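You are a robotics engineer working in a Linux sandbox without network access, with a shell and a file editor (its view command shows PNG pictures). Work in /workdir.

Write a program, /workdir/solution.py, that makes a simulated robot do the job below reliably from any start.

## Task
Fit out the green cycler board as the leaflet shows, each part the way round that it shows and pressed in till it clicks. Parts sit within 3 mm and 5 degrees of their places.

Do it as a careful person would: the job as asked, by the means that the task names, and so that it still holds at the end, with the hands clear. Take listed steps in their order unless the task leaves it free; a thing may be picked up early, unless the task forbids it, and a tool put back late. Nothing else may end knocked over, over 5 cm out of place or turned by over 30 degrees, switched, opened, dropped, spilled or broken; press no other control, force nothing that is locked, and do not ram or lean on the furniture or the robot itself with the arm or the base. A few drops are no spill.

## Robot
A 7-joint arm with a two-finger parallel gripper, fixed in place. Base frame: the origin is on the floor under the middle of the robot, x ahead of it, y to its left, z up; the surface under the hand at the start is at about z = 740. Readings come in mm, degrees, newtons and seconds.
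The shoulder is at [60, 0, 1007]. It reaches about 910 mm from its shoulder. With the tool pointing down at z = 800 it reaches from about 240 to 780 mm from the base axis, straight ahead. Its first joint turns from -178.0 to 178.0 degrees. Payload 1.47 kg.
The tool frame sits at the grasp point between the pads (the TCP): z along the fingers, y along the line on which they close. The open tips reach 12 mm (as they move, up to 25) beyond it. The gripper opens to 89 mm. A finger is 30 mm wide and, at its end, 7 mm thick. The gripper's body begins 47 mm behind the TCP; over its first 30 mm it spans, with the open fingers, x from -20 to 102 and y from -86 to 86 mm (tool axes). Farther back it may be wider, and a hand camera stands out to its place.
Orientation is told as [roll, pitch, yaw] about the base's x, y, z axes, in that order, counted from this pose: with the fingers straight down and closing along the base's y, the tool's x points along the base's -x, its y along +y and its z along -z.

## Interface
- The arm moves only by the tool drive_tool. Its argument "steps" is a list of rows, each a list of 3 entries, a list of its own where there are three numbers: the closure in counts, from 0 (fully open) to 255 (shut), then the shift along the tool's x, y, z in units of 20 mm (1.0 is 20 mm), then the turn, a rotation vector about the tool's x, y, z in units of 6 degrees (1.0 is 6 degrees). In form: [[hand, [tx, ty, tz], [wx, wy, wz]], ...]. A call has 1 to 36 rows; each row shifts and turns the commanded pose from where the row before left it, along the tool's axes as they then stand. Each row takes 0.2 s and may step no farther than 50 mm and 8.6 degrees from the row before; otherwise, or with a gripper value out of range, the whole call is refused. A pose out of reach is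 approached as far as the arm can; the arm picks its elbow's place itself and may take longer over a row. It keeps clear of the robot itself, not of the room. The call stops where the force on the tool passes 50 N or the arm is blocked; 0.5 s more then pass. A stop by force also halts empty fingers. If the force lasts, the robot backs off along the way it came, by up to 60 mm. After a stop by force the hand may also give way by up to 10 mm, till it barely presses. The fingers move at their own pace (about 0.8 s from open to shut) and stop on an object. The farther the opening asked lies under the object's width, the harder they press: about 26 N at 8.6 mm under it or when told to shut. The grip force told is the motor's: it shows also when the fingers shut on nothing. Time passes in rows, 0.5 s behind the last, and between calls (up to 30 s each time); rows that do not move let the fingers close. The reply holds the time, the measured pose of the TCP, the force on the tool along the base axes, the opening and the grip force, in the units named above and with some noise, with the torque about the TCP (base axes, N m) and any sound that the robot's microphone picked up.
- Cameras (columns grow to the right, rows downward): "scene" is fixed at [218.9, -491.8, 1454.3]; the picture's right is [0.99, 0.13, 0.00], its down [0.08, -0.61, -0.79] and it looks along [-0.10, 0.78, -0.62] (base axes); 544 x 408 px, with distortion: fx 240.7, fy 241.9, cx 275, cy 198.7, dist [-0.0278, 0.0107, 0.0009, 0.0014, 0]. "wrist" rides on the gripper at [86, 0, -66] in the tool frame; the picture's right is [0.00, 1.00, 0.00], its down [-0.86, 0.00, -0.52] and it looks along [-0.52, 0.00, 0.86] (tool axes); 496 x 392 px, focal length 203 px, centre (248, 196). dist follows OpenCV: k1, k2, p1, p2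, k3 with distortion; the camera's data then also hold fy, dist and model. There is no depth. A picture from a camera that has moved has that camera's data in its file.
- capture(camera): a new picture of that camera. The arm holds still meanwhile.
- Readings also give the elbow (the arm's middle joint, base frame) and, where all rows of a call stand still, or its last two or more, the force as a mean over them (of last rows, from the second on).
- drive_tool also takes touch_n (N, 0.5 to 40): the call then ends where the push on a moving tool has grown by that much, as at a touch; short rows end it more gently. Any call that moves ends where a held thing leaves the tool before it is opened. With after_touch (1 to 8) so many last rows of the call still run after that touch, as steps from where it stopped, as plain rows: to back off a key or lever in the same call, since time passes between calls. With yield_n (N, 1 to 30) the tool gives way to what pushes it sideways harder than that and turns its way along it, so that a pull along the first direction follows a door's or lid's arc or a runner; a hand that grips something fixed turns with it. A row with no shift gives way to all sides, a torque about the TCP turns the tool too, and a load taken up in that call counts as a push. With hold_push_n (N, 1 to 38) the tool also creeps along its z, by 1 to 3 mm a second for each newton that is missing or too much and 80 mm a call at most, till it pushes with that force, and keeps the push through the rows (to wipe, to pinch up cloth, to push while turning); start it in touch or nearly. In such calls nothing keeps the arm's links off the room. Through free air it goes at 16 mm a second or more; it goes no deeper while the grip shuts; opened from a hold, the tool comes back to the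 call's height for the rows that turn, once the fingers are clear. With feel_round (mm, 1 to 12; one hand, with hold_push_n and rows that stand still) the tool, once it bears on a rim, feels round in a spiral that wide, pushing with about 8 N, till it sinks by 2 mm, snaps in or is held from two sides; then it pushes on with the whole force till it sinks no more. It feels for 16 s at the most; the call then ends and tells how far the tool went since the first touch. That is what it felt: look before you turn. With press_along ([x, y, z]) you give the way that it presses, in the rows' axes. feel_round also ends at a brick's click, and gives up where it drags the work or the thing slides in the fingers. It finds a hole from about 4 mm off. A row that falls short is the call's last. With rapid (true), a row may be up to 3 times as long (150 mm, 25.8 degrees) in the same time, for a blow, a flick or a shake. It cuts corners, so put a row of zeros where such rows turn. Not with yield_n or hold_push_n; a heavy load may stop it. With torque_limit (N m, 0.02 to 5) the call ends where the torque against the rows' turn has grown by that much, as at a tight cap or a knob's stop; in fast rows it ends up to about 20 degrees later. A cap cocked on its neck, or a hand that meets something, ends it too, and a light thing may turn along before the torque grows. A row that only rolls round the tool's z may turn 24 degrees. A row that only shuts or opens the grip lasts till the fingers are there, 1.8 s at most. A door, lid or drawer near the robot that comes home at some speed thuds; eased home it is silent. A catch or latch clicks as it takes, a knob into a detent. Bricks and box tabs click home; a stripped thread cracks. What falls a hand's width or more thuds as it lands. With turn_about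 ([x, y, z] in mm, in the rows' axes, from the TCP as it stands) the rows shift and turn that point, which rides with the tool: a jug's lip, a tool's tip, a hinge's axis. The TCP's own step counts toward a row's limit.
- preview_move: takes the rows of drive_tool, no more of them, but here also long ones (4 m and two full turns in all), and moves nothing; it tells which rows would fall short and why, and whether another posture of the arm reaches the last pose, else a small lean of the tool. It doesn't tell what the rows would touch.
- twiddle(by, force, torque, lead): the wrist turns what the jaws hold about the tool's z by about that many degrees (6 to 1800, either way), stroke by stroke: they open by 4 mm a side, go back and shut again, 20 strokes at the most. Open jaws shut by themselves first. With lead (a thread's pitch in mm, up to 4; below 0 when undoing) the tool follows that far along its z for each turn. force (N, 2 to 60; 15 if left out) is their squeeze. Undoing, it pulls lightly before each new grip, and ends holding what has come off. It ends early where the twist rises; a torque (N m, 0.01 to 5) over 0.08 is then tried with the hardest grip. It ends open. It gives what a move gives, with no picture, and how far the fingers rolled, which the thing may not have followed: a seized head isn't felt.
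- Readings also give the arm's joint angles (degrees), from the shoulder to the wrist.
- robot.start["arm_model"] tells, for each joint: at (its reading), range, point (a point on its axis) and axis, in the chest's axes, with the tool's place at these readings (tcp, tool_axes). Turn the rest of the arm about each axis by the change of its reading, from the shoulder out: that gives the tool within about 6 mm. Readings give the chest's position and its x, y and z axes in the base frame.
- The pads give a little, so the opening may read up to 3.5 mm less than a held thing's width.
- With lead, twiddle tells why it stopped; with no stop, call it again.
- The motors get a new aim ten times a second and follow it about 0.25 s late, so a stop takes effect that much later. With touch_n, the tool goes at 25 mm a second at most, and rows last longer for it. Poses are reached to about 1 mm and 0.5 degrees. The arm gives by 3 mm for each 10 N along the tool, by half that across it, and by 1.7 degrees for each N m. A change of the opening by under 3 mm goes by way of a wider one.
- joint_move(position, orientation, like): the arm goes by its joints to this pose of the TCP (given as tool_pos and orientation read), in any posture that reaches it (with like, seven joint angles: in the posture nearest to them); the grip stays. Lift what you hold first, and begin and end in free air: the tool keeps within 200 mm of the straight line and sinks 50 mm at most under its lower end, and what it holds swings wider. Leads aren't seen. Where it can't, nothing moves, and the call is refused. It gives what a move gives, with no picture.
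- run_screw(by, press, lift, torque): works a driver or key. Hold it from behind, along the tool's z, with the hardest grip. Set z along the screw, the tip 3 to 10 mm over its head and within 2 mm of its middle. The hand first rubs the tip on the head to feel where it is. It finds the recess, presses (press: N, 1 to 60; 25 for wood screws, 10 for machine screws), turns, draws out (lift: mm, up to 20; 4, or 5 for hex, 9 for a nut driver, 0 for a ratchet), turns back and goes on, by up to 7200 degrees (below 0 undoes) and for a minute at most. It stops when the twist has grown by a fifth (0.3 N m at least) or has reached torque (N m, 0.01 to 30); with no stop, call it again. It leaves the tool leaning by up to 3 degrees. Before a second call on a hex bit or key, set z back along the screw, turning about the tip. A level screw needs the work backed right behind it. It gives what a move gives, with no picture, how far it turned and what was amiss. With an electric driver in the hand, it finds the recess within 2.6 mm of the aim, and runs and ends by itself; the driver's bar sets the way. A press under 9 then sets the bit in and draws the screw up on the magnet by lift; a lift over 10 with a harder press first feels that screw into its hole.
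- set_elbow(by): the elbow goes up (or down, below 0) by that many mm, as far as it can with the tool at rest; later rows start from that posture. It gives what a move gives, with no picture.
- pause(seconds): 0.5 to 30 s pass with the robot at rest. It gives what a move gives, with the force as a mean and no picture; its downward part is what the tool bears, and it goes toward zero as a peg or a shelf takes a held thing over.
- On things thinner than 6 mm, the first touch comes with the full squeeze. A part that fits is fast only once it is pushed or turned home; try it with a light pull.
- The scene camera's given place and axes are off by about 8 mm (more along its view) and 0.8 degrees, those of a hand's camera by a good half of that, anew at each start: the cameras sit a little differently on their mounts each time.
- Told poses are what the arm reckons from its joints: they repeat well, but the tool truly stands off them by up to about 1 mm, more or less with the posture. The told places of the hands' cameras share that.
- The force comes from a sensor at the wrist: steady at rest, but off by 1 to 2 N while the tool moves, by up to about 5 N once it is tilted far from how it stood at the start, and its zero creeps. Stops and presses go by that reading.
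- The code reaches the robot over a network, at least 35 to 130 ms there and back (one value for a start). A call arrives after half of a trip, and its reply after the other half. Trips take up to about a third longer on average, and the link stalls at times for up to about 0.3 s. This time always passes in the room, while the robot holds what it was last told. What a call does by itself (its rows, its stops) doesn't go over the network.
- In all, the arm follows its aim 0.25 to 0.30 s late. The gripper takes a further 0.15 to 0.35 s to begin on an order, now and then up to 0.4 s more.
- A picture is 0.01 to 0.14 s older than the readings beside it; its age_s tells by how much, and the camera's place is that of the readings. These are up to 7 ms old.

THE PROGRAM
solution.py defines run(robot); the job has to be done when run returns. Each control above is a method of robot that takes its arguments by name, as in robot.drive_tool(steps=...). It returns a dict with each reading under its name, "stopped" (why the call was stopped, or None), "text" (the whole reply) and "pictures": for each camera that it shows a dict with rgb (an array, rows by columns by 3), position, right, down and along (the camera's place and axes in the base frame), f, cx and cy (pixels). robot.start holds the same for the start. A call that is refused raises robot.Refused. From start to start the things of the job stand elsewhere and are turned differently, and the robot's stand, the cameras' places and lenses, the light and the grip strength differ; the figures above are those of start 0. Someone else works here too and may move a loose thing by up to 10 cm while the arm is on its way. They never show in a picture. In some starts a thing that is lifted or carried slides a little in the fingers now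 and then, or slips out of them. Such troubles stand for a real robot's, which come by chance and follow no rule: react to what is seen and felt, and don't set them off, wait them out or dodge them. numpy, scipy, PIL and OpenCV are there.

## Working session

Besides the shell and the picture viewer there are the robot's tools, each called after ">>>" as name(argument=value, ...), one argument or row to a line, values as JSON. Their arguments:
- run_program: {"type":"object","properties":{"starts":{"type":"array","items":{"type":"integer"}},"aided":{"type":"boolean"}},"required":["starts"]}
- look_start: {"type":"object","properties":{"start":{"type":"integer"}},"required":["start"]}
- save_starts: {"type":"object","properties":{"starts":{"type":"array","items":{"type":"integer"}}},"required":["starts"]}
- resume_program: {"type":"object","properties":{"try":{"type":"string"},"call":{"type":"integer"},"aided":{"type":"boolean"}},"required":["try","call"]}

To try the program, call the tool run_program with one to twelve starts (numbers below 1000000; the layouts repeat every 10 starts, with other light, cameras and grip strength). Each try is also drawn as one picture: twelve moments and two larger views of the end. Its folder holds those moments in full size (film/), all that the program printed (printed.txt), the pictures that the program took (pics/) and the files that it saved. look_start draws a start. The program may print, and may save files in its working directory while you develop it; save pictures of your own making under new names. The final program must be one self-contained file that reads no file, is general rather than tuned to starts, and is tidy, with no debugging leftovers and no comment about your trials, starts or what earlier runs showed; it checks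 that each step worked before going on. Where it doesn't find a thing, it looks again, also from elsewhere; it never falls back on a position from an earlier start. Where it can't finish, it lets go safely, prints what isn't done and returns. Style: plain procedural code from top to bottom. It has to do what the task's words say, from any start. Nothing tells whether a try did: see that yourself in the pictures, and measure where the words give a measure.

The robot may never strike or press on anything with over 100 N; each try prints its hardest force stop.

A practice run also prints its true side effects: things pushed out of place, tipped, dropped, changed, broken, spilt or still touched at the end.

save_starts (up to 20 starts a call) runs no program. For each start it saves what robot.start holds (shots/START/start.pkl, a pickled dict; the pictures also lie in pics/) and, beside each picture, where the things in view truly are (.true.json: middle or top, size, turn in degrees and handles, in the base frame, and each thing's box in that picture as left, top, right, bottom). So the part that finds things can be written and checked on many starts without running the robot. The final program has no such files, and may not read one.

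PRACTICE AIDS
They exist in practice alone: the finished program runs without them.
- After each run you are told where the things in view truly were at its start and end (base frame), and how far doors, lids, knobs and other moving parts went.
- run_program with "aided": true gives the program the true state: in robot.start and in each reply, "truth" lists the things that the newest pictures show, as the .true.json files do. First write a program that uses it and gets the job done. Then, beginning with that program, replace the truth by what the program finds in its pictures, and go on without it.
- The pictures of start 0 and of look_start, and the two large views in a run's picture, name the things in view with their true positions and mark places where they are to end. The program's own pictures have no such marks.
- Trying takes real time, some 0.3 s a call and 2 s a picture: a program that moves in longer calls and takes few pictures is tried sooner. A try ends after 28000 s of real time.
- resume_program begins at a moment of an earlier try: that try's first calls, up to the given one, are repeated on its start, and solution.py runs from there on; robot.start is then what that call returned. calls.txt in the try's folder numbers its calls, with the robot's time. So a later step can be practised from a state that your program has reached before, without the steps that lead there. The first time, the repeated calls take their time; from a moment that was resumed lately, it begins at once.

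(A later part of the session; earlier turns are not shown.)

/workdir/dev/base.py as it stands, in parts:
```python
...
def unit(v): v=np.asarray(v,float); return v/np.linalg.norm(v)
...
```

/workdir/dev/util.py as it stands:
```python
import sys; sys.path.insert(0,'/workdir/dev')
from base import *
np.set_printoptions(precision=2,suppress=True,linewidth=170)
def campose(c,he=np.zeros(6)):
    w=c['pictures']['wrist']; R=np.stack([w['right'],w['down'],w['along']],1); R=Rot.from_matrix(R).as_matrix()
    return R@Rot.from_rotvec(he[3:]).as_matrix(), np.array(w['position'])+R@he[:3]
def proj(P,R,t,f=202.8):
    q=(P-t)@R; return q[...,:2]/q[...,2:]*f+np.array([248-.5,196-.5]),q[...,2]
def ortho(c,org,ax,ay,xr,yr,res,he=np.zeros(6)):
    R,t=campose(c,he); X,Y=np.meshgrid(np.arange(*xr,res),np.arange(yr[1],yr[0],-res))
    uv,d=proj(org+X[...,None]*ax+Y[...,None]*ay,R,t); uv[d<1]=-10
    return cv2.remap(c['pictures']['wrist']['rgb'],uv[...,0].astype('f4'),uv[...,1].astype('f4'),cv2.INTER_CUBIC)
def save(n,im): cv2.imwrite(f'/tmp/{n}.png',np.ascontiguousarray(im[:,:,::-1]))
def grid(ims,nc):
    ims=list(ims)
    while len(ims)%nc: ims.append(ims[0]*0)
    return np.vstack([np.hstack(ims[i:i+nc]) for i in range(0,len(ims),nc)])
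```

>>> run_program(
  starts=[20,21,22,23,24,25,26,27,28,29],
  aided=true,
)

```text
start 20: the program ran to its end; ended at 46 s after 36 calls; force stops 0; side effects: none; picture: runs/004_start20/film.png
truly, at the start (base frame, mm): blue relay middle [356.0, 183.0, 758.0], turned -150.0 degrees; red fuse middle [298.0, 560.0, 744.0], turned 23.0 degrees; terminal block middle [413.0, 34.0, 753.0], turned -2.0 degrees; grey relay middle [234.0, 299.0, 758.0], turned 116.0 degrees; yellow fuse middle [429.0, 125.0, 747.0], turned -2.0 degrees; terminal block middle [702.0, 127.0, 751.0], turned -126.0 degrees; grey relay middle [269.0, 182.0, 758.0], turned 54.0 degrees; blue fuse middle [343.0, 646.0, 744.0], turned 179.0 degrees; terminal block middle [772.0, 214.0, 753.0], turned 15.0 degrees; blue relay middle [363.0, 563.0, 758.0], turned 97.0 degrees; green fuse middle [78.0, 477.0, 744.0], turned -49.0 degrees; terminal block middle [259.0, 251.0, 753.0], turned 84.0 degrees; converter module middle [623.0, 112.0, 760.0], turned -48.0 degrees; display module middle [371.0, 89.0, 750.0], turned 111.0 degrees; red knob middle [387.0, 237.0, 764.0], turned 146.0 degrees; white knob middle [399.0, 321.0, 764.0], turned -23.0 degrees
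truly, at the end (base frame, mm): blue relay middle [356.0, 183.0, 758.0], turned -150.0 degrees; red fuse middle [298.0, 560.0, 744.0], turned 23.0 degrees; terminal block middle [413.0, 34.0, 753.0], turned -2.0 degrees; grey relay middle [234.0, 299.0, 758.0], turned 116.0 degrees; yellow fuse middle [429.0, 125.0, 747.0], turned -2.0 degrees; terminal block middle [702.0, 127.0, 751.0], turned -126.0 degrees; grey relay middle [269.0, 182.0, 758.0], turned 54.0 degrees; blue fuse middle [343.0, 646.0, 744.0], turned 179.0 degrees; blue relay middle [363.0, 563.0, 758.0], turned 97.0 degrees; green fuse middle [78.0, 477.0, 744.0], turned -49.0 degrees; terminal block middle [259.0, 251.0, 753.0], turned 84.0 degrees; converter module middle [623.0, 112.0, 760.0], turned -48.0 degrees; display module middle [371.0, 89.0, 750.0], turned 111.0 degrees; red knob middle [387.0, 237.0, 764.0], turned 146.0 degrees; white knob middle [399.0, 321.0, 764.0], turned -23.0 degrees; heat sink middle [541.0, 136.0, 751.0], turned 46.0 degrees
go [133. 560. 975.] [ 82.  15.  -1.  97.   6.  64. -57.] [80.4, 15.3, 0.4, 97.3, 5.5, 64.0, -56.6] [-0.7  0.5 -0.2] 2.7 None
go [260. 433. 975.] [ 64.  -0.  -1. 116.   7.  62. -75.] [68.0, -0.2, -5.3, 116.4, 6.6, 62.1, -75.5] [-0.9  0.5  0.1] 5.5 None
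go [402. 291. 975.] [  39.   -4.   -1.  120.    7.   65. -100.] [39.3, -3.4, -1.5, 119.5, 6.6, 64.9, -100.2] [-0.8  1.7 -0.2] 9.4 None
go [543. 150. 975.] [  16.    9.   -1.  104.    6.   70. -122.] [16.8, 9.1, -1.9, 104.0, 5.9, 70.1, -122.4] [0.1 1.2 0. ] 13.1 None
go [671.  22. 975.] [   1.   33.   -1.   70.    5.   82. -136.] [0.2, 32.7, 0.3, 69.7, 4.3, 82.0, -135.5] [-0.1 -0.7  0.5] 16.6 None
go [725. -88. 988.] [  -6.   36.    1.   65.   -6.   72. -139.] [-6.7, 36.0, 1.6, 65.1, -6.7, 72.2, -138.5] [ 0.1  1.2 -0.2] 19.3 None
go [673.  -8. 975.] [ 0. 25.  1. 84. -5. 67. 48.] [1.6, 24.4, -1.0, 84.3, -4.5, 66.9, 47.4] [-0.   0.2  0.5] 25.4 None
go [560. 105. 975.] [ 13.   5.   1. 110.  -6.  61.  62.] [10.7, 5.2, 3.3, 110.3, -6.5, 61.5, 62.0] [ 0.9 -0.3 -0.1] 28.5 None
go [418. 246. 975.] [ 36.  -7.   1. 124.  -7.  63.  85.] [33.4, -7.3, 3.8, 124.0, -6.4, 62.6, 85.1] [ 0.8 -0.4 -0.1] 32.3 None
go [277. 388. 975.] [ 62.  -3.   1. 119.  -6.  66. 111.] [56.0, -3.6, 7.4, 119.4, -6.0, 66.4, 110.8] [ 0.5 -1.   0.1] 36.1 None
go [136. 529. 975.] [ 83.  15.   1.  96.  -5.  73. 131.] [81.1, 15.1, 3.1, 95.8, -5.9, 73.1, 131.0] [ 0.7 -1.   0.3] 39.9 None
go [457. 301. 983.] [ 37.  -6.  -0. 126.   3.  44. -11.] [38.4, -5.9, -1.9, 126.1, 3.1, 43.8, -10.5] [ 0.1  0.1 -0.1] 45.2 None

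start 21: the program ran to its end; ended at 43 s after 36 calls; force stops 0; side effects: none; picture: runs/004_start21/film.png
truly, at the start (base frame, mm): blue relay middle [334.0, 633.0, 758.0], turned 33.0 degrees; red fuse middle [397.0, 209.0, 744.0], turned -90.0 degrees; terminal block middle [775.0, 19.0, 753.0], turned -172.0 degrees; grey relay middle [145.0, 472.0, 758.0], turned -175.0 degrees; yellow fuse middle [377.0, 254.0, 748.0], turned -26.0 degrees; terminal block middle [369.0, 157.0, 753.0], turned -145.0 degrees; grey relay middle [325.0, 197.0, 758.0], turned 172.0 degrees; blue fuse middle [377.0, 395.0, 748.0], turned -168.0 degrees; terminal block middle [431.0, 139.0, 753.0], turned -72.0 degrees; blue relay middle [279.0, 271.0, 758.0], turned 164.0 degrees; green fuse middle [384.0, 544.0, 744.0], turned -112.0 degrees; terminal block middle [493.0, 94.0, 753.0], turned -147.0 degrees; converter module middle [781.0, 95.0, 760.0], turned -131.0 degrees; display module middle [508.0, 16.0, 750.0], turned -59.0 degrees; red knob middle [698.0, -6.0, 765.0], turned -10.0 degrees; white knob middle [665.0, -25.0, 765.0], turned -27.0 degrees
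truly, at the end (base frame, mm): blue relay middle [334.0, 633.0, 758.0], turned 33.0 degrees; red fuse middle [397.0, 209.0, 744.0], turned -90.0 degrees; terminal block middle [775.0, 19.0, 753.0], turned -172.0 degrees; grey relay middle [145.0, 472.0, 758.0], turned -175.0 degrees; yellow fuse middle [377.0, 254.0, 748.0], turned -26.0 degrees; terminal block middle [369.0, 157.0, 753.0], turned -145.0 degrees; grey relay middle [325.0, 197.0, 758.0], turned 172.0 degrees; blue fuse middle [377.0, 395.0, 748.0], turned -168.0 degrees; terminal block middle [431.0, 139.0, 753.0], turned -72.0 degrees; blue relay middle [279.0, 271.0, 758.0], turned 164.0 degrees; green fuse middle [384.0, 544.0, 744.0], turned -112.0 degrees; terminal block middle [493.0, 94.0, 753.0], turned -147.0 degrees; converter module middle [781.0, 95.0, 760.0], turned -131.0 degrees; display module middle [508.0, 16.0, 750.0], turned -59.0 degrees; red knob middle [698.0, -6.0, 765.0], turned -10.0 degrees; white knob middle [665.0, -25.0, 765.0], turned -27.0 degrees
go [133. 560. 975.] [ 82.  15.  -1.  98.   6.  64. -57.] [76.6, 15.1, 4.7, 97.7, 4.3, 63.7, -55.8] [-0.3 -0.4 -0.5] 1.7 None
go [260. 433. 975.] [ 64.  -0.  -1. 117.   7.  62. -75.] [63.9, -0.4, -1.2, 116.6, 6.5, 61.9, -75.1] [-0.3  0.5 -0.2] 4.7 None
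go [402. 291. 975.] [  39.   -4.   -1.  120.    7.   65. -100.] [50.5, -3.7, -12.4, 119.8, 5.8, 64.5, -99.3] [-0.4  1.  -0.3] 8.6 None
go [543. 150. 975.] [  16.    9.   -1.  104.    6.   70. -122.] [17.1, 8.9, -2.2, 104.4, 6.0, 69.8, -122.4] [-0.1  0.6 -0.1] 12.6 None
go [671.  22. 975.] [   1.   33.   -1.   70.    5.   82. -136.] [-0.3, 32.9, 0.9, 69.6, 4.1, 82.0, -135.3] [ 0.2 -0.6 -0.5] 15.9 None
go [725. -88. 988.] [  -6.   36.    1.   65.   -6.   72. -139.] [-6.8, 36.4, 1.5, 64.5, -6.6, 72.7, -138.8] [ 0.1 -0.9 -0.7] 18.0 None
go [673.  -8. 975.] [ 0. 25.  1. 84. -5. 67. 48.] [0.2, 24.6, 0.7, 84.2, -5.4, 67.1, 48.0] [-0.1 -0.5 -0.7] 23.5 None
go [560. 105. 975.] [ 13.   5.   1. 110.  -6.  61.  62.] [9.0, 5.3, 5.0, 110.3, -6.5, 61.5, 62.0] [ 0.7 -0.7 -0.2] 26.6 None
go [418. 246. 975.] [ 36.  -7.   1. 124.  -7.  63.  85.] [33.0, -7.6, 4.3, 124.3, -6.3, 62.5, 85.1] [-0.6  0.1 -0.6] 29.9 None
go [277. 388. 975.] [ 62.  -4.   1. 119.  -6.  66. 111.] [58.2, -3.7, 5.1, 119.5, -6.0, 66.2, 110.9] [ 0.1 -0.7 -0.1] 33.0 None
go [136. 529. 975.] [ 83.  15.   1.  96.  -5.  73. 131.] [81.0, 15.1, 3.1, 95.9, -5.8, 73.0, 130.9] [ 1.3 -0.8  0.2] 36.9 None
go [457. 301. 983.] [ 37.  -6.  -0. 126.   3.  44. -11.] [38.4, -6.0, -2.0, 126.2, 3.1, 43.8, -10.4] [-0.2 -0.5  0.2] 42.3 None

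start 22: the program ran to its end; ended at 47 s after 36 calls; force stops 0; side effects: none; picture: runs/004_start22/film.png
truly, at the start (base frame, mm): blue relay middle [430.0, 118.0, 758.0], turned -175.0 degrees; red fuse middle [216.0, 311.0, 744.0], turned -93.0 degrees; terminal block middle [514.0, 40.0, 753.0], turned 15.0 degrees; grey relay middle [299.0, 251.0, 758.0], turned -131.0 degrees; yellow fuse middle [169.0, 339.0, 744.0], turned -37.0 degrees; terminal block middle [484.0, 70.0, 753.0], turned -7.0 degrees; grey relay middle [337.0, 362.0, 758.0], turned 130.0 degrees; blue fuse middle [387.0, 584.0, 744.0], turned 129.0 degrees; terminal block middle [718.0, -35.0, 753.0], turned -82.0 degrees; blue relay middle [153.0, 479.0, 758.0], turned 89.0 degrees; green fuse middle [122.0, 413.0, 744.0], turned 142.0 degrees; terminal block middle [382.0, 225.0, 753.0], turned 136.0 degrees; converter module middle [699.0, 144.0, 760.0], turned -45.0 degrees; display module middle [606.0, 147.0, 752.0], turned 52.0 degrees; red knob middle [533.0, 175.0, 764.0], turned -107.0 degrees; white knob middle [499.0, 276.0, 764.0], turned -49.0 degrees
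truly, at the end (base frame, mm): blue relay middle [430.0, 118.0, 758.0], turned -175.0 degrees; red fuse middle [216.0, 311.0, 744.0], turned -93.0 degrees; terminal block middle [514.0, 40.0, 753.0], turned 15.0 degrees; grey relay middle [299.0, 251.0, 758.0], turned -131.0 degrees; yellow fuse middle [169.0, 339.0, 744.0], turned -37.0 degrees; terminal block middle [484.0, 70.0, 753.0], turned -7.0 degrees; grey relay middle [337.0, 362.0, 758.0], turned 130.0 degrees; blue fuse middle [387.0, 584.0, 744.0], turned 129.0 degrees; blue relay middle [153.0, 479.0, 758.0], turned 89.0 degrees; green fuse middle [122.0, 413.0, 744.0], turned 142.0 degrees; terminal block middle [382.0, 225.0, 753.0], turned 136.0 degrees; converter module middle [699.0, 144.0, 760.0], turned -45.0 degrees; display module middle [606.0, 147.0, 752.0], turned 52.0 degrees; red knob middle [533.0, 175.0, 764.0], turned -107.0 degrees; white knob middle [499.0, 276.0, 764.0], turned -49.0 degrees; heat sink middle [813.0, 179.0, 751.0], turned -25.0 degrees
go [133. 560. 975.] [ 81.  15.  -1.  98.   6.  64. -57.] [87.0, 15.3, -7.3, 97.3, 7.7, 64.2, -58.0] [ 1.1  0.1 -0.1] 3.2 None
go [260. 433. 975.] [ 64.  -0.  -1. 117.   7.  62. -76.] [66.5, -0.2, -3.9, 116.4, 6.9, 62.2, -75.6] [-0.7  0.6 -0.1] 6.8 None
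go [402. 291. 975.] [  39.   -4.   -1.  120.    7.   65. -100.] [39.7, -3.6, -2.0, 119.6, 6.7, 64.9, -100.3] [-0.8  0.3  0. ] 10.6 None
go [543. 150. 975.] [  16.    9.   -1.  104.    6.   70. -122.] [16.4, 9.1, -1.8, 104.1, 6.1, 70.2, -122.7] [ 0.1 -1.1 -0.3] 13.5 None
go [671.  22. 975.] [   1.   33.   -1.   70.    5.   82. -136.] [0.1, 32.6, 0.5, 70.0, 4.2, 81.8, -135.3] [-0.5  0.5 -0.2] 16.7 None
go [725. -88. 988.] [  -6.   36.    1.   65.   -6.   72. -139.] [-6.7, 36.0, 1.5, 65.0, -6.5, 72.3, -139.0] [-0.   1.1 -0. ] 20.2 None
go [673.  -8. 975.] [ 0. 24.  1. 84. -5. 67. 48.] [1.7, 24.6, -1.2, 84.1, -4.2, 67.2, 47.2] [-0.1  0.2  0.3] 26.3 None
go [560. 105. 975.] [ 13.   5.   1. 110.  -6.  61.  62.] [10.9, 5.3, 3.1, 110.2, -6.3, 61.6, 61.8] [ 0.9 -0.5 -0.5] 29.3 None
go [418. 246. 975.] [ 36.  -7.   1. 124.  -7.  63.  85.] [33.6, -7.4, 3.5, 124.0, -6.3, 62.7, 84.9] [ 0.6 -0.5  0.1] 33.0 None
go [277. 388. 975.] [ 62.  -4.   1. 119.  -6.  66. 111.] [56.8, -3.6, 6.5, 119.2, -5.9, 66.4, 110.7] [ 0.9 -0.4  0.6] 36.8 None
go [136. 529. 975.] [ 83.  15.   1.  96.  -5.  73. 131.] [81.7, 15.0, 2.3, 96.1, -5.6, 72.9, 130.7] [ 1.4 -1.4 -0.5] 40.5 None
go [457. 301. 983.] [ 37.  -6.  -0. 126.   3.  44. -11.] [36.6, -5.8, -0.2, 125.9, 3.4, 44.1, -10.8] [ 0.   0.4 -0.4] 45.8 None

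start 23: the program ran to its end; ended at 44 s after 36 calls; force stops 0; side effects: none; picture: runs/004_start23/film.png
truly, at the start (base frame, mm): blue relay middle [375.0, 102.0, 758.0], turned 56.0 degrees; red fuse middle [491.0, 11.0, 744.0], turned 126.0 degrees; terminal block middle [812.0, -152.0, 753.0], turned -60.0 degrees; grey relay middle [455.0, 446.0, 758.0], turned -4.0 degrees; yellow fuse middle [324.0, 128.0, 744.0], turned 139.0 degrees; terminal block middle [531.0, -34.0, 753.0], turned -20.0 degrees; grey relay middle [221.0, 229.0, 758.0], turned 134.0 degrees; blue fuse middle [386.0, 206.0, 747.0], turned -24.0 degrees; terminal block middle [598.0, -133.0, 753.0], turned 30.0 degrees; blue relay middle [263.0, 190.0, 758.0], turned -151.0 degrees; green fuse middle [431.0, 56.0, 744.0], turned 109.0 degrees; terminal block middle [728.0, 40.0, 748.0], turned -127.0 degrees; converter module middle [769.0, 3.0, 760.0], turned -45.0 degrees; display module middle [916.0, 63.0, 750.0], turned 143.0 degrees; red knob middle [568.0, -73.0, 748.0], turned -167.0 degrees; white knob middle [631.0, -172.0, 748.0], turned 58.0 degrees
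truly, at the end (base frame, mm): blue relay middle [375.0, 102.0, 758.0], turned 56.0 degrees; red fuse middle [491.0, 11.0, 744.0], turned 126.0 degrees; terminal block middle [812.0, -152.0, 753.0], turned -60.0 degrees; grey relay middle [455.0, 446.0, 758.0], turned -4.0 degrees; yellow fuse middle [324.0, 128.0, 744.0], turned 139.0 degrees; terminal block middle [531.0, -34.0, 753.0], turned -20.0 degrees; grey relay middle [221.0, 229.0, 758.0], turned 134.0 degrees; blue fuse middle [386.0, 206.0, 747.0], turned -24.0 degrees; terminal block middle [598.0, -133.0, 753.0], turned 30.0 degrees; blue relay middle [263.0, 190.0, 758.0], turned -151.0 degrees; green fuse middle [431.0, 56.0, 744.0], turned 109.0 degrees; terminal block middle [728.0, 40.0, 748.0], turned -127.0 degrees; converter module middle [769.0, 3.0, 760.0], turned -45.0 degrees; display module middle [916.0, 63.0, 750.0], turned 143.0 degrees; red knob middle [568.0, -73.0, 748.0], turned -167.0 degrees; white knob middle [631.0, -172.0, 748.0], turned 58.0 degrees
go [133. 560. 975.] [ 82.  15.  -1.  98.   6.  64. -57.] [79.9, 15.0, 1.1, 97.8, 5.3, 63.6, -56.2] [-1.7 -0.1 -0.7] 2.6 None
go [260. 433. 975.] [ 64.  -0.  -1. 117.   7.  62. -75.] [67.4, -0.1, -4.8, 116.3, 6.8, 62.2, -75.4] [-0.8  1.1 -0.1] 5.5 None
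go [402. 291. 975.] [  39.   -4.   -1.  120.    7.   65. -100.] [39.6, -3.6, -2.1, 119.6, 6.6, 65.0, -100.3] [ 0.2 -0.8  0.2] 8.6 None
go [543. 150. 975.] [  16.    9.   -1.  104.    6.   70. -122.] [17.7, 9.0, -2.9, 104.2, 6.0, 70.2, -122.3] [-0.7  0.3 -0.2] 11.6 None
go [671.  22. 975.] [   1.   33.   -1.   70.    5.   82. -136.] [0.4, 32.7, 0.1, 69.9, 4.3, 81.8, -135.3] [-0.3  0.7  0.1] 15.5 None
go [725. -88. 988.] [  -6.   36.    1.   65.   -6.   72. -139.] [-6.4, 36.0, 1.3, 65.1, -6.7, 72.3, -138.7] [-0.   1.7  0.4] 19.0 None
go [673.  -8. 975.] [ 0. 24.  1. 84. -5. 67. 48.] [1.0, 24.4, -0.3, 84.4, -4.8, 66.9, 47.6] [ 0.2 -0.2  0.7] 25.1 None
go [560. 105. 975.] [ 13.   5.   1. 110.  -6.  61.  62.] [10.2, 4.9, 4.0, 110.6, -6.6, 61.3, 62.2] [-0.6 -0.2  0.5] 27.5 None
go [418. 246. 975.] [ 36.  -7.   1. 124.  -7.  63.  85.] [33.4, -7.4, 3.8, 124.2, -6.5, 62.5, 85.2] [ 1.  -0.7 -0.5] 30.4 None
go [277. 388. 975.] [ 62.  -4.   1. 119.  -6.  66. 111.] [57.3, -3.8, 6.0, 119.5, -6.2, 66.2, 110.9] [ 1.1 -1.2  0.5] 34.2 None
go [136. 529. 975.] [ 83.  15.   1.  96.  -5.  73. 131.] [81.2, 15.2, 3.1, 95.9, -6.0, 73.0, 131.1] [ 1.2 -0.3 -0.4] 37.9 None
go [457. 301. 983.] [ 37.  -6.  -0. 126.   3.  44. -11.] [37.0, -5.9, -0.6, 126.0, 3.3, 44.0, -10.8] [-0.1 -0.1 -0.6] 43.2 None

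start 24: the program ran to its end; ended at 41 s after 36 calls; force stops 0; side effects: none; picture: runs/004_start24/film.png
truly, at the start (base frame, mm): blue relay middle [84.0, 486.0, 758.0], turned -132.0 degrees; red fuse middle [421.0, 104.0, 744.0], turned 123.0 degrees; terminal block middle [463.0, 68.0, 753.0], turned -94.0 degrees; grey relay middle [226.0, 564.0, 758.0], turned 173.0 degrees; yellow fuse middle [267.0, 286.0, 744.0], turned -83.0 degrees; terminal block middle [586.0, 112.0, 753.0], turned -159.0 degrees; grey relay middle [314.0, 210.0, 758.0], turned 41.0 degrees; blue fuse middle [256.0, 215.0, 744.0], turned -149.0 degrees; terminal block middle [620.0, 145.0, 751.0], turned 153.0 degrees; blue relay middle [378.0, 612.0, 758.0], turned -142.0 degrees; green fuse middle [303.0, 336.0, 746.0], turned -135.0 degrees; terminal block middle [364.0, 157.0, 753.0], turned -20.0 degrees; converter module middle [810.0, 195.0, 750.0], turned 42.0 degrees; display module middle [634.0, -117.0, 749.0], turned 50.0 degrees; red knob middle [597.0, 65.0, 765.0], turned -120.0 degrees; white knob middle [469.0, 238.0, 764.0], turned -113.0 degrees
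truly, at the end (base frame, mm): blue relay middle [84.0, 486.0, 758.0], turned -132.0 degrees; red fuse middle [421.0, 104.0, 744.0], turned 123.0 degrees; terminal block middle [463.0, 68.0, 753.0], turned -94.0 degrees; grey relay middle [226.0, 564.0, 758.0], turned 173.0 degrees; yellow fuse middle [267.0, 286.0, 744.0], turned -83.0 degrees; terminal block middle [586.0, 112.0, 753.0], turned -159.0 degrees; grey relay middle [314.0, 210.0, 758.0], turned 41.0 degrees; blue fuse middle [256.0, 215.0, 744.0], turned -149.0 degrees; terminal block middle [620.0, 145.0, 751.0], turned 153.0 degrees; blue relay middle [378.0, 612.0, 758.0], turned -142.0 degrees; green fuse middle [303.0, 336.0, 746.0], turned -135.0 degrees; terminal block middle [364.0, 157.0, 753.0], turned -20.0 degrees; converter module middle [810.0, 195.0, 750.0], turned 42.0 degrees; display module middle [634.0, -117.0, 749.0], turned 50.0 degrees; red knob middle [597.0, 65.0, 765.0], turned -120.0 degrees; white knob middle [469.0, 238.0, 764.0], turned -113.0 degrees
go [133. 560. 975.] [ 82.  15.  -1.  98.   6.  64. -57.] [77.7, 15.2, 3.5, 97.4, 4.3, 63.9, -55.8] [-0.3  0.1 -0.2] 2.6 None
go [260. 433. 975.] [ 64.  -0.  -1. 117.   7.  62. -75.] [65.0, -0.2, -2.2, 116.3, 6.5, 62.2, -75.3] [-0.5  1.1  0.6] 5.3 None
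go [402. 291. 975.] [  39.   -4.   -1.  120.    7.   65. -100.] [37.4, -3.6, 0.4, 119.7, 6.7, 64.8, -100.3] [-1.1  1.  -0.1] 9.0 None
go [543. 150. 975.] [  16.    9.   -1.  104.    6.   70. -122.] [16.7, 9.1, -2.1, 104.2, 6.1, 70.0, -122.8] [ 0.6 -1.  -0.9] 11.9 None
go [671.  22. 975.] [   1.   33.   -1.   70.    5.   82. -136.] [0.2, 32.6, 0.4, 70.1, 4.3, 81.6, -135.4] [0.1 0.5 0. ] 14.9 None
go [725. -88. 988.] [  -6.   36.    1.   65.   -6.   72. -139.] [-6.7, 35.8, 1.5, 65.5, -6.6, 72.0, -138.9] [-0.3  0.4  0.2] 18.3 None
go [673.  -8. 975.] [ 0. 24.  1. 84. -5. 67. 48.] [0.6, 24.4, 0.2, 84.4, -4.7, 66.9, 47.4] [-0.3  0.4  0.7] 24.3 None
go [560. 105. 975.] [ 13.   5.   1. 110.  -6.  61.  62.] [9.6, 5.1, 4.4, 110.4, -6.3, 61.4, 61.8] [ 0.1 -0.2  0.3] 27.2 None
go [418. 246. 975.] [ 36.  -7.   1. 124.  -7.  63.  85.] [34.2, -7.6, 3.1, 124.3, -6.6, 62.4, 85.1] [-0.1 -0.   0.3] 29.3 None
go [277. 388. 975.] [ 62.  -4.   1. 119.  -6.  66. 111.] [58.9, -3.7, 4.4, 119.5, -6.1, 66.2, 110.8] [ 1.1 -0.5  0.3] 33.0 None
go [136. 529. 975.] [ 83.  15.   1.  96.  -5.  73. 131.] [81.4, 15.4, 2.9, 95.5, -6.0, 73.3, 131.1] [-0.3  0.8 -0.2] 35.9 None
go [457. 301. 983.] [ 37.  -6.  -0. 126.   3.  44. -11.] [37.3, -6.0, -1.0, 126.2, 3.7, 43.7, -10.9] [ 0.4 -0.7  0.3] 40.2 None

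start 25: the program ran to its end; ended at 42 s after 36 calls; force stops 0; side effects: none; picture: runs/004_start25/film.png
truly, at the start (base frame, mm): blue relay middle [328.0, 582.0, 758.0], turned 107.0 degrees; red fuse middle [439.0, 599.0, 744.0], turned 153.0 degrees; terminal block middle [482.0, 106.0, 751.0], turned -133.0 degrees; grey relay middle [332.0, 246.0, 758.0], turned 126.0 degrees; yellow fuse middle [442.0, 518.0, 744.0], turned 81.0 degrees; terminal block middle [843.0, 6.0, 753.0], turned 29.0 degrees; grey relay middle [172.0, 414.0, 758.0], turned -1.0 degrees; blue fuse middle [180.0, 346.0, 744.0], turned -37.0 degrees; terminal block middle [758.0, -77.0, 753.0], turned -114.0 degrees; blue relay middle [319.0, 452.0, 766.0], turned 135.0 degrees; green fuse middle [507.0, 624.0, 744.0], turned 151.0 degrees; terminal block middle [644.0, -101.0, 753.0], turned 86.0 degrees; converter module middle [643.0, 91.0, 753.0], turned -139.0 degrees; display module middle [550.0, 58.0, 750.0], turned 132.0 degrees; red knob middle [694.0, 148.0, 748.0], turned 129.0 degrees; white knob middle [528.0, 7.0, 748.0], turned -159.0 degrees
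truly, at the end (base frame, mm): blue relay middle [328.0, 582.0, 758.0], turned 107.0 degrees; red fuse middle [439.0, 599.0, 744.0], turned 153.0 degrees; terminal block middle [482.0, 106.0, 751.0], turned -133.0 degrees; grey relay middle [332.0, 246.0, 758.0], turned 126.0 degrees; yellow fuse middle [442.0, 518.0, 744.0], turned 81.0 degrees; terminal block middle [843.0, 6.0, 753.0], turned 29.0 degrees; grey relay middle [172.0, 414.0, 758.0], turned -1.0 degrees; blue fuse middle [180.0, 346.0, 744.0], turned -37.0 degrees; terminal block middle [758.0, -77.0, 753.0], turned -114.0 degrees; blue relay middle [319.0, 452.0, 766.0], turned 135.0 degrees; green fuse middle [507.0, 624.0, 744.0], turned 151.0 degrees; terminal block middle [644.0, -101.0, 753.0], turned 86.0 degrees; converter module middle [643.0, 91.0, 753.0], turned -139.0 degrees; display module middle [550.0, 58.0, 750.0], turned 132.0 degrees; red knob middle [694.0, 148.0, 748.0], turned 129.0 degrees; white knob middle [528.0, 7.0, 748.0], turned -159.0 degrees
go [133. 560. 975.] [ 82.  15.  -1.  98.   6.  64. -57.] [78.9, 15.2, 1.9, 97.3, 5.2, 64.2, -56.3] [0.6 0.  0.5] 1.7 None
go [260. 433. 975.] [ 64.  -0.  -1. 117.   7.  62. -75.] [66.7, -0.3, -3.8, 116.5, 6.4, 62.0, -75.1] [-0.9  1.   0.1] 4.6 None
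go [402. 291. 975.] [  39.   -4.   -1.  120.    7.   65. -100.] [38.4, -3.7, -0.5, 119.7, 6.6, 64.8, -100.1] [-1.   0.8  0.2] 8.5 None
go [543. 150. 975.] [  16.    9.   -1.  104.    6.   70. -122.] [17.6, 8.9, -2.7, 104.4, 6.2, 70.0, -122.4] [-0.8  1.3 -0.2] 12.4 None
go [671.  22. 975.] [   1.   33.   -1.   70.    5.   82. -136.] [0.4, 32.7, 0.0, 69.9, 4.5, 81.8, -135.4] [ 0.2  0.2 -0.3] 16.4 None
go [725. -88. 988.] [  -6.   36.    1.   65.   -6.   72. -139.] [-6.6, 36.6, 1.3, 64.1, -6.6, 72.9, -139.1] [ 0.5 -1.3 -0. ] 19.2 None
go [673.  -8. 975.] [ 0. 24.  1. 84. -5. 67. 48.] [2.1, 24.6, -1.7, 84.2, -4.1, 67.0, 47.0] [ 0.2 -0.1  0.2] 24.6 None
go [560. 105. 975.] [ 13.   5.   1. 110.  -6.  61.  62.] [11.4, 5.2, 2.5, 110.2, -6.3, 61.5, 61.7] [ 0.6 -1.1  0.1] 27.7 None
go [418. 246. 975.] [ 36.  -7.   1. 124.  -7.  63.  85.] [33.8, -7.4, 3.4, 124.1, -6.4, 62.6, 85.0] [ 0.9 -0.7  0. ] 31.5 None
go [277. 388. 975.] [ 62.  -4.   1. 119.  -6.  66. 111.] [57.5, -3.5, 6.1, 119.2, -6.2, 66.4, 111.0] [-0.2  0.4  0.1] 34.5 None
go [136. 529. 975.] [ 83.  15.   1.  96.  -5.  73. 131.] [81.7, 15.5, 2.6, 95.4, -5.9, 73.4, 131.0] [-0.2  0.4  0. ] 36.8 None
go [457. 301. 983.] [ 37.  -6.  -0. 126.   3.  44. -11.] [36.9, -6.1, -0.6, 126.4, 3.6, 43.6, -10.6] [-0.4 -0.4  0.1] 41.3 None

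start 26: the program ran to its end; ended at 37 s after 36 calls; force stops 0; side effects: none; picture: runs/004_start26/film.png
truly, at the start (base frame, mm): blue relay middle [373.0, 524.0, 758.0], turned -137.0 degrees; red fuse middle [165.0, 308.0, 744.0], turned -67.0 degrees; terminal block middle [728.0, -177.0, 753.0], turned 47.0 degrees; grey relay middle [450.0, 490.0, 758.0], turned -34.0 degrees; yellow fuse middle [181.0, 363.0, 744.0], turned -111.0 degrees; terminal block middle [549.0, -28.0, 753.0], turned 34.0 degrees; grey relay middle [368.0, 145.0, 753.0], turned -161.0 degrees; blue fuse middle [245.0, 221.0, 744.0], turned 69.0 degrees; terminal block middle [465.0, 65.0, 753.0], turned -113.0 degrees; blue relay middle [324.0, 499.0, 758.0], turned 18.0 degrees; green fuse middle [332.0, 157.0, 744.0], turned 161.0 degrees; terminal block middle [717.0, 91.0, 753.0], turned -122.0 degrees; converter module middle [835.0, -52.0, 753.0], turned -133.0 degrees; display module middle [716.0, -40.0, 760.0], turned -45.0 degrees; red knob middle [875.0, -6.0, 748.0], turned 16.0 degrees; white knob middle [449.0, 12.0, 748.0], turned -39.0 degrees
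truly, at the end (base frame, mm): blue relay middle [373.0, 524.0, 758.0], turned -137.0 degrees; red fuse middle [165.0, 308.0, 744.0], turned -67.0 degrees; terminal block middle [728.0, -177.0, 753.0], turned 47.0 degrees; grey relay middle [450.0, 490.0, 758.0], turned -34.0 degrees; yellow fuse middle [181.0, 363.0, 744.0], turned -111.0 degrees; terminal block middle [549.0, -28.0, 753.0], turned 34.0 degrees; grey relay middle [368.0, 145.0, 753.0], turned -161.0 degrees; blue fuse middle [245.0, 221.0, 744.0], turned 69.0 degrees; terminal block middle [465.0, 65.0, 753.0], turned -113.0 degrees; blue relay middle [324.0, 499.0, 758.0], turned 18.0 degrees; green fuse middle [332.0, 157.0, 744.0], turned 161.0 degrees; terminal block middle [717.0, 91.0, 753.0], turned -122.0 degrees; converter module middle [835.0, -52.0, 753.0], turned -133.0 degrees; display module middle [716.0, -40.0, 760.0], turned -45.0 degrees; red knob middle [875.0, -6.0, 748.0], turned 16.0 degrees; white knob middle [449.0, 12.0, 748.0], turned -39.0 degrees
go [133. 560. 975.] [ 81.  15.  -1.  98.   6.  64. -57.] [80.5, 15.2, 0.1, 97.4, 5.6, 64.1, -56.8] [ 0.5 -0.2 -0.2] 3.1 None
go [260. 433. 975.] [ 64.  -0.  -1. 117.   7.  62. -76.] [68.1, -0.3, -5.6, 116.5, 6.8, 62.2, -75.6] [ 0.4 -0.5 -0.2] 6.0 None
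go [402. 291. 975.] [  39.   -4.   -1.  120.    7.   65. -100.] [39.7, -3.5, -2.0, 119.5, 6.6, 65.0, -100.3] [-0.7  0.5 -0.4] 9.0 None
go [543. 150. 975.] [  16.    9.   -1.  104.    6.   70. -122.] [16.4, 9.3, -1.8, 103.8, 6.1, 70.4, -122.7] [ 0.7 -0.6  0.1] 11.8 None
go [671.  22. 975.] [   1.   33.   -1.   70.    5.   82. -136.] [0.5, 33.0, -0.2, 69.4, 4.7, 82.2, -135.7] [ 0.5 -0.5 -0.2] 14.1 None
go [725. -88. 988.] [  -6.   36.    1.   65.   -6.   72. -139.] [-7.0, 35.9, 1.9, 65.3, -7.2, 72.1, -138.6] [-0.2 -0.9  0.2] 16.2 None
go [673.  -8. 975.] [ 0. 25.  1. 84. -5. 67. 48.] [1.3, 24.7, -0.5, 83.9, -4.8, 67.3, 47.5] [ 0.5  0.1 -0.3] 21.4 None
go [560. 105. 975.] [ 13.   5.   1. 110.  -6.  61.  62.] [10.5, 5.0, 3.7, 110.5, -6.7, 61.4, 62.1] [-0.3 -0.2  0.1] 23.6 None
go [418. 246. 975.] [ 36.  -7.   1. 124.  -7.  63.  85.] [35.0, -7.5, 2.4, 124.2, -6.5, 62.6, 85.3] [-0.6 -0.  -0.2] 25.9 None
go [277. 388. 975.] [ 62.  -4.   1. 119.  -6.  66. 111.] [57.5, -3.5, 6.0, 119.3, -6.0, 66.3, 111.0] [-0.   0.4 -0.1] 28.1 None
go [136. 529. 975.] [ 83.  15.   1.  96.  -5.  73. 131.] [81.8, 15.2, 2.2, 95.8, -5.5, 73.0, 130.8] [ 1.  -0.1 -0.2] 31.0 None
go [457. 301. 983.] [ 37.  -6.  -0. 126.   3.  44. -11.] [37.2, -6.0, -0.9, 126.2, 3.3, 43.8, -10.7] [ 0.1 -0.4 -0.2] 36.3 None

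start 27: the program ran to its end; ended at 44 s after 36 calls; force stops 0; side effects: none; picture: runs/004_start27/film.png
truly, at the start (base frame, mm): blue relay middle [359.0, 387.0, 756.0], turned 44.0 degrees; red fuse middle [68.0, 385.0, 744.0], turned -43.0 degrees; terminal block middle [591.0, 113.0, 755.0], turned 134.0 degrees; grey relay middle [110.0, 354.0, 758.0], turned -42.0 degrees; yellow fuse middle [271.0, 215.0, 744.0], turned -33.0 degrees; terminal block middle [359.0, 152.0, 751.0], turned -94.0 degrees; grey relay middle [461.0, 608.0, 758.0], turned 143.0 degrees; blue fuse middle [310.0, 244.0, 747.0], turned 34.0 degrees; terminal block middle [757.0, 123.0, 753.0], turned -135.0 degrees; blue relay middle [128.0, 459.0, 758.0], turned 147.0 degrees; green fuse middle [137.0, 319.0, 744.0], turned 52.0 degrees; terminal block middle [462.0, -13.0, 753.0], turned 28.0 degrees; converter module middle [443.0, 64.0, 750.0], turned -21.0 degrees; display module middle [800.0, 148.0, 750.0], turned -26.0 degrees; red knob middle [528.0, -13.0, 765.0], turned -144.0 degrees; white knob middle [761.0, 49.0, 765.0], turned 160.0 degrees
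truly, at the end (base frame, mm): blue relay middle [359.0, 387.0, 756.0], turned 44.0 degrees; red fuse middle [68.0, 385.0, 744.0], turned -43.0 degrees; terminal block middle [591.0, 113.0, 755.0], turned 134.0 degrees; grey relay middle [110.0, 354.0, 758.0], turned -42.0 degrees; yellow fuse middle [271.0, 215.0, 744.0], turned -33.0 degrees; terminal block middle [359.0, 152.0, 751.0], turned -94.0 degrees; grey relay middle [461.0, 608.0, 758.0], turned 143.0 degrees; blue fuse middle [310.0, 244.0, 747.0], turned 34.0 degrees; terminal block middle [757.0, 123.0, 753.0], turned -135.0 degrees; blue relay middle [128.0, 459.0, 758.0], turned 147.0 degrees; green fuse middle [137.0, 319.0, 744.0], turned 52.0 degrees; terminal block middle [462.0, -13.0, 753.0], turned 28.0 degrees; converter module middle [443.0, 64.0, 750.0], turned -21.0 degrees; display module middle [800.0, 148.0, 750.0], turned -26.0 degrees; red knob middle [528.0, -13.0, 765.0], turned -144.0 degrees; white knob middle [761.0, 49.0, 765.0], turned 160.0 degrees
go [133. 560. 975.] [ 82.  15.  -1.  98.   6.  64. -57.] [82.1, 15.1, -1.7, 97.7, 6.2, 63.7, -57.1] [ 0.5 -0.5 -0.6] 1.6 None
go [260. 433. 975.] [ 64.  -0.  -1. 117.   7.  62. -75.] [69.9, -0.3, -7.2, 116.5, 6.7, 62.0, -75.4] [-1.2  0.7  0.1] 4.5 None
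go [402. 291. 975.] [  39.   -4.   -1.  120.    7.   65. -100.] [38.6, -3.5, -1.0, 119.5, 6.8, 65.0, -100.4] [0.  0.4 0.1] 8.5 None
go [543. 150. 975.] [  16.    9.   -1.  104.    6.   70. -122.] [17.7, 9.0, -2.9, 104.1, 6.2, 70.2, -122.4] [-0.8  1.   0. ] 12.3 None
go [671.  22. 975.] [   1.   33.   -1.   70.    5.   82. -136.] [0.3, 32.8, 0.1, 69.8, 4.4, 81.9, -135.5] [-0.2 -0.8 -0.5] 15.6 None
go [725. -88. 988.] [  -6.   36.    1.   65.   -6.   72. -139.] [-6.9, 36.4, 2.0, 64.4, -7.1, 72.8, -138.7] [0.4 1.4 0.3] 18.4 None
go [673.  -8. 975.] [ 0. 24.  1. 84. -5. 67. 48.] [2.3, 24.4, -1.8, 84.4, -4.2, 66.9, 47.1] [0.1 0.3 0.3] 24.6 None
go [560. 105. 975.] [ 13.   5.   1. 110.  -6.  61.  62.] [11.6, 5.1, 2.5, 110.5, -6.3, 61.4, 61.9] [-0.1 -0.3 -0.5] 27.1 None
go [418. 246. 975.] [ 36.  -7.   1. 124.  -7.  63.  85.] [34.3, -7.4, 2.8, 124.1, -6.4, 62.6, 85.0] [ 1.2 -1.2 -0.2] 30.2 None
go [277. 388. 975.] [ 62.  -4.   1. 119.  -6.  66. 111.] [58.0, -3.7, 5.3, 119.5, -6.0, 66.2, 110.8] [ 0.7 -1.1  0.4] 34.0 None
go [136. 529. 975.] [ 83.  15.   1.  96.  -5.  73. 131.] [81.5, 15.1, 2.5, 95.9, -5.6, 72.9, 130.8] [ 1.5 -0.6  0. ] 37.9 None
go [457. 301. 983.] [ 37.  -6.  -0. 126.   3.  44. -11.] [36.5, -5.8, -0.1, 125.8, 3.6, 44.2, -10.9] [0.1 0.2 0.5] 43.2 None

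start 28: the program ran to its end; ended at 40 s after 36 calls; force stops 0; side effects: none; picture: runs/004_start28/film.png
truly, at the start (base frame, mm): blue relay middle [412.0, 619.0, 758.0], turned 93.0 degrees; red fuse middle [330.0, 271.0, 744.0], turned 174.0 degrees; terminal block middle [894.0, 145.0, 753.0], turned 88.0 degrees; grey relay middle [414.0, 445.0, 758.0], turned -131.0 degrees; yellow fuse middle [353.0, 219.0, 744.0], turned -52.0 degrees; terminal block middle [565.0, -48.0, 753.0], turned 59.0 degrees; grey relay middle [370.0, 400.0, 758.0], turned -125.0 degrees; blue fuse middle [190.0, 328.0, 744.0], turned 48.0 degrees; terminal block middle [780.0, 24.0, 753.0], turned -126.0 degrees; blue relay middle [194.0, 507.0, 758.0], turned 18.0 degrees; green fuse middle [96.0, 504.0, 744.0], turned -138.0 degrees; terminal block middle [624.0, -104.0, 753.0], turned 86.0 degrees; converter module middle [519.0, 86.0, 750.0], turned -139.0 degrees; display module middle [777.0, 152.0, 755.0], turned 31.0 degrees; red knob middle [650.0, 220.0, 764.0], turned 112.0 degrees; white knob middle [450.0, 66.0, 748.0], turned 81.0 degrees
truly, at the end (base frame, mm): blue relay middle [412.0, 619.0, 758.0], turned 93.0 degrees; red fuse middle [330.0, 271.0, 744.0], turned 174.0 degrees; terminal block middle [894.0, 145.0, 753.0], turned 88.0 degrees; grey relay middle [414.0, 445.0, 758.0], turned -131.0 degrees; yellow fuse middle [353.0, 219.0, 744.0], turned -52.0 degrees; terminal block middle [565.0, -48.0, 753.0], turned 59.0 degrees; grey relay middle [370.0, 400.0, 758.0], turned -125.0 degrees; blue fuse middle [190.0, 328.0, 744.0], turned 48.0 degrees; terminal block middle [780.0, 24.0, 753.0], turned -126.0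 degrees; blue relay middle [194.0, 507.0, 758.0], turned 18.0 degrees; green fuse middle [96.0, 504.0, 744.0], turned -138.0 degrees; terminal block middle [624.0, -104.0, 753.0], turned 86.0 degrees; converter module middle [519.0, 86.0, 750.0], turned -139.0 degrees; display module middle [777.0, 152.0, 755.0], turned 31.0 degrees; red knob middle [650.0, 220.0, 764.0], turned 112.0 degrees; white knob middle [450.0, 66.0, 748.0], turned 81.0 degrees
go [133. 560. 975.] [ 82.  15.  -1.  98.   6.  64. -57.] [78.2, 15.2, 3.0, 97.5, 4.7, 63.8, -56.1] [-0.9  0.1 -0.4] 1.9 None
go [260. 433. 975.] [ 64.  -0.  -1. 117.   7.  62. -75.] [65.5, -0.4, -2.9, 116.7, 6.7, 61.9, -75.5] [ 0.5 -0.2 -0.2] 4.2 None
go [402. 291. 975.] [  39.   -4.   -1.  120.    7.   65. -100.] [39.4, -3.7, -1.7, 119.7, 6.6, 64.9, -100.2] [-1.2  0.6  0.4] 7.2 None
go [543. 150. 975.] [  16.    9.   -1.  104.    6.   70. -122.] [17.1, 8.9, -2.2, 104.3, 6.0, 69.9, -122.3] [-0.6  1.2 -0.3] 10.9 None
go [671.  22. 975.] [   1.   33.   -1.   70.    5.   82. -136.] [0.6, 32.7, -0.3, 69.9, 4.6, 81.8, -135.6] [ 0.1 -0.3 -0.1] 14.2 None
go [725. -88. 988.] [  -6.   36.    1.   65.   -6.   72. -139.] [-7.3, 36.4, 2.1, 64.4, -6.9, 72.7, -138.9] [ 0.1 -2.1 -0.2] 16.1 None
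go [673.  -8. 975.] [ 0. 24.  1. 84. -5. 67. 48.] [0.5, 24.4, 0.5, 84.5, -5.3, 66.8, 48.0] [-0.   0.1 -0.2] 21.4 None
go [560. 105. 975.] [ 13.   5.   1. 110.  -6.  61.  62.] [9.4, 5.1, 4.8, 110.5, -6.7, 61.4, 62.3] [ 0.  -0.4  0. ] 24.4 None
go [418. 246. 975.] [ 36.  -7.   1. 124.  -7.  63.  85.] [33.4, -7.7, 3.8, 124.3, -6.4, 62.5, 85.0] [ 0.  -0.4  0.4] 26.5 None
go [277. 388. 975.] [ 62.  -4.   1. 119.  -6.  66. 111.] [57.2, -3.7, 6.0, 119.5, -5.9, 66.1, 110.6] [ 1.3 -1.1 -0.1] 30.3 None
go [136. 529. 975.] [ 83.  15.   1.  96.  -5.  73. 131.] [81.5, 15.2, 2.5, 95.9, -5.6, 72.9, 130.7] [ 1.2  0.  -0.2] 34.1 None
go [457. 301. 983.] [ 37.  -6.  -0. 126.   3.  44. -11.] [36.7, -6.0, -0.3, 126.2, 3.5, 43.7, -10.8] [0.2 0.2 0.4] 39.3 None

start 29: the program ran to its end; ended at 37 s after 36 calls; force stops 0; side effects: none; picture: runs/004_start29/film.png
truly, at the start (base frame, mm): blue relay middle [375.0, 136.0, 753.0], turned 117.0 degrees; red fuse middle [336.0, 367.0, 745.0], turned 44.0 degrees; terminal block middle [616.0, -147.0, 753.0], turned 27.0 degrees; grey relay middle [294.0, 614.0, 758.0], turned 84.0 degrees; yellow fuse middle [254.0, 248.0, 744.0], turned 147.0 degrees; terminal block middle [307.0, 194.0, 753.0], turned -69.0 degrees; grey relay middle [214.0, 558.0, 758.0], turned -24.0 degrees; blue fuse middle [134.0, 323.0, 744.0], turned 15.0 degrees; terminal block middle [658.0, -108.0, 748.0], turned 27.0 degrees; blue relay middle [100.0, 446.0, 755.0], turned 132.0 degrees; green fuse middle [429.0, 563.0, 744.0], turned -156.0 degrees; converter module middle [442.0, 105.0, 754.0], turned -115.0 degrees; display module middle [517.0, 59.0, 754.0], turned -175.0 degrees; red knob middle [499.0, 138.0, 764.0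], turned 42.0 degrees; white knob middle [577.0, 91.0, 750.0], turned 56.0 degrees; heat sink middle [734.0, 129.0, 756.0], turned -159.0 degrees
truly, at the end (base frame, mm): blue relay middle [375.0, 136.0, 753.0], turned 117.0 degrees; red fuse middle [336.0, 367.0, 745.0], turned 44.0 degrees; terminal block middle [616.0, -147.0, 753.0], turned 27.0 degrees; grey relay middle [294.0, 614.0, 758.0], turned 84.0 degrees; yellow fuse middle [254.0, 248.0, 744.0], turned 147.0 degrees; terminal block middle [307.0, 194.0, 753.0], turned -69.0 degrees; grey relay middle [214.0, 558.0, 758.0], turned -24.0 degrees; blue fuse middle [134.0, 323.0, 744.0], turned 15.0 degrees; terminal block middle [658.0, -108.0, 748.0], turned 27.0 degrees; blue relay middle [100.0, 446.0, 755.0], turned 132.0 degrees; green fuse middle [429.0, 563.0, 744.0], turned -156.0 degrees; converter module middle [442.0, 105.0, 754.0], turned -115.0 degrees; display module middle [517.0, 59.0, 754.0], turned -175.0 degrees; red knob middle [499.0, 138.0, 764.0], turned 42.0 degrees; white knob middle [577.0, 91.0, 750.0], turned 56.0 degrees; heat sink middle [734.0, 129.0, 756.0], turned -159.0 degrees
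go [133. 560. 975.] [ 82.  15.  -1.  98.   6.  64. -57.] [79.6, 15.4, 1.3, 97.1, 5.1, 64.2, -56.2] [-0.1  0.6 -0.1] 1.9 None
go [260. 433. 975.] [ 64.  -0.  -1. 117.   7.  62. -75.] [67.1, -0.3, -4.5, 116.6, 6.7, 62.0, -75.5] [ 0.4 -0.3 -0.1] 4.0 None
go [402. 291. 975.] [  39.   -4.   -1.  120.    7.   65. -100.] [37.7, -3.5, -0.2, 119.6, 6.8, 64.9, -100.4] [ 0.   0.3 -0.1] 6.9 None
go [543. 150. 975.] [  16.    9.   -1.  104.    6.   70. -122.] [17.1, 9.0, -2.2, 104.2, 6.1, 70.1, -122.4] [-0.5  1.1  0.1] 10.6 None
go [671.  22. 975.] [   1.   33.   -1.   70.    5.   82. -136.] [0.3, 32.9, 0.0, 69.7, 4.6, 82.0, -135.5] [ 0.  -0.2 -0.7] 13.7 None
go [725. -88. 988.] [  -6.   36.    1.   65.   -6.   72. -139.] [-6.7, 36.1, 1.4, 65.0, -6.5, 72.4, -139.2] [-0.4 -1.  -0.8] 15.6 None
go [673.  -8. 975.] [ 0. 24.  1. 84. -5. 67. 48.] [1.3, 24.4, -0.8, 84.6, -4.3, 66.6, 47.0] [-0.1 -0.4 -0.2] 20.8 None
go [560. 105. 975.] [ 13.   5.   1. 110.  -6.  61.  62.] [10.5, 4.9, 3.5, 110.7, -6.3, 61.2, 61.7] [-0.2  0.1  0.1] 23.3 None
go [418. 246. 975.] [ 36.  -7.   1. 124.  -7.  63.  85.] [34.5, -7.8, 2.8, 124.5, -6.5, 62.4, 85.1] [-0.7 -0.1  0.4] 25.5 None
go [277. 388. 975.] [ 62.  -4.   1. 119.  -6.  66. 111.] [58.8, -3.6, 4.9, 119.5, -6.3, 66.1, 111.2] [-1.3  0.9 -0.6] 27.7 None
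go [136. 529. 975.] [ 83.  15.   1.  96.  -5.  73. 131.] [81.2, 15.2, 3.0, 95.8, -5.8, 72.9, 130.9] [ 0.4 -0.3 -0.2] 30.6 None
go [457. 301. 983.] [ 37.  -6.  -0. 126.   3.  44. -11.] [37.5, -6.1, -1.1, 126.3, 3.2, 43.7, -10.7] [ 0.2 -0.5  0.1] 35.8 None
```

```bash
cd /workdir
cat > /tmp/c.py <<'EOF'
import sys; sys.path.insert(0,'/workdir/dev')
from util import *
v=unit([1,1,0]); u=unit([1,-1,0])
ims=[]
for s in range(20,30):
    o=pickle.load(open(f'runs/004_start{s}/out.pkl','rb'))
    org=np.array([0,0,740.]); res=1.4; xr=(-500,800); yr=(230,900)
    X,Y=np.meshgrid(np.arange(*xr,res),np.arange(yr[1],yr[0],-res)); P=org+X[...,None]*u+Y[...,None]*v
    acc=0;W=0
    for c in o[1:]:
        R,t=campose(c); uv,d=proj(P,R,t)
        ok=(uv[...,1]<225)&(uv.min(-1)>2)&(uv[...,0]<493)&(d>1)
        dirv=(P-t); n=np.linalg.norm(dirv,axis=-1)
        w=ok*(-dirv[...,2]/n)**60
        acc=acc+ortho(c,org,u,v,xr,yr,res)*w[...,None]; W=W+w
    im=(acc/(W[...,None]+1e-60)).astype('u1')
    for x in range(xr[0],xr[1],100):
        cv2.putText(im,str(x),(int((x-xr[0])/res),12),0,.4,(255,0,0),1); cv2.line(im,(int((x-xr[0])/res),14),(int((x-xr[0])/res),24),(255,0,0))
    for y in range(300,yr[1],100):
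        cv2.putText(im,str(y),(14,int((yr[1]-y)/res)),0,.4,(255,255,0),1); cv2.line(im,(0,int((yr[1]-y)/res)),(12,int((yr[1]-y)/res)),(255,255,0))
    ims.append(im)
save('m0',grid(ims[:6],2)); save('m1',grid(ims[6:],2))
EOF
python3 /tmp/c.py
```

```text
(no output)
```

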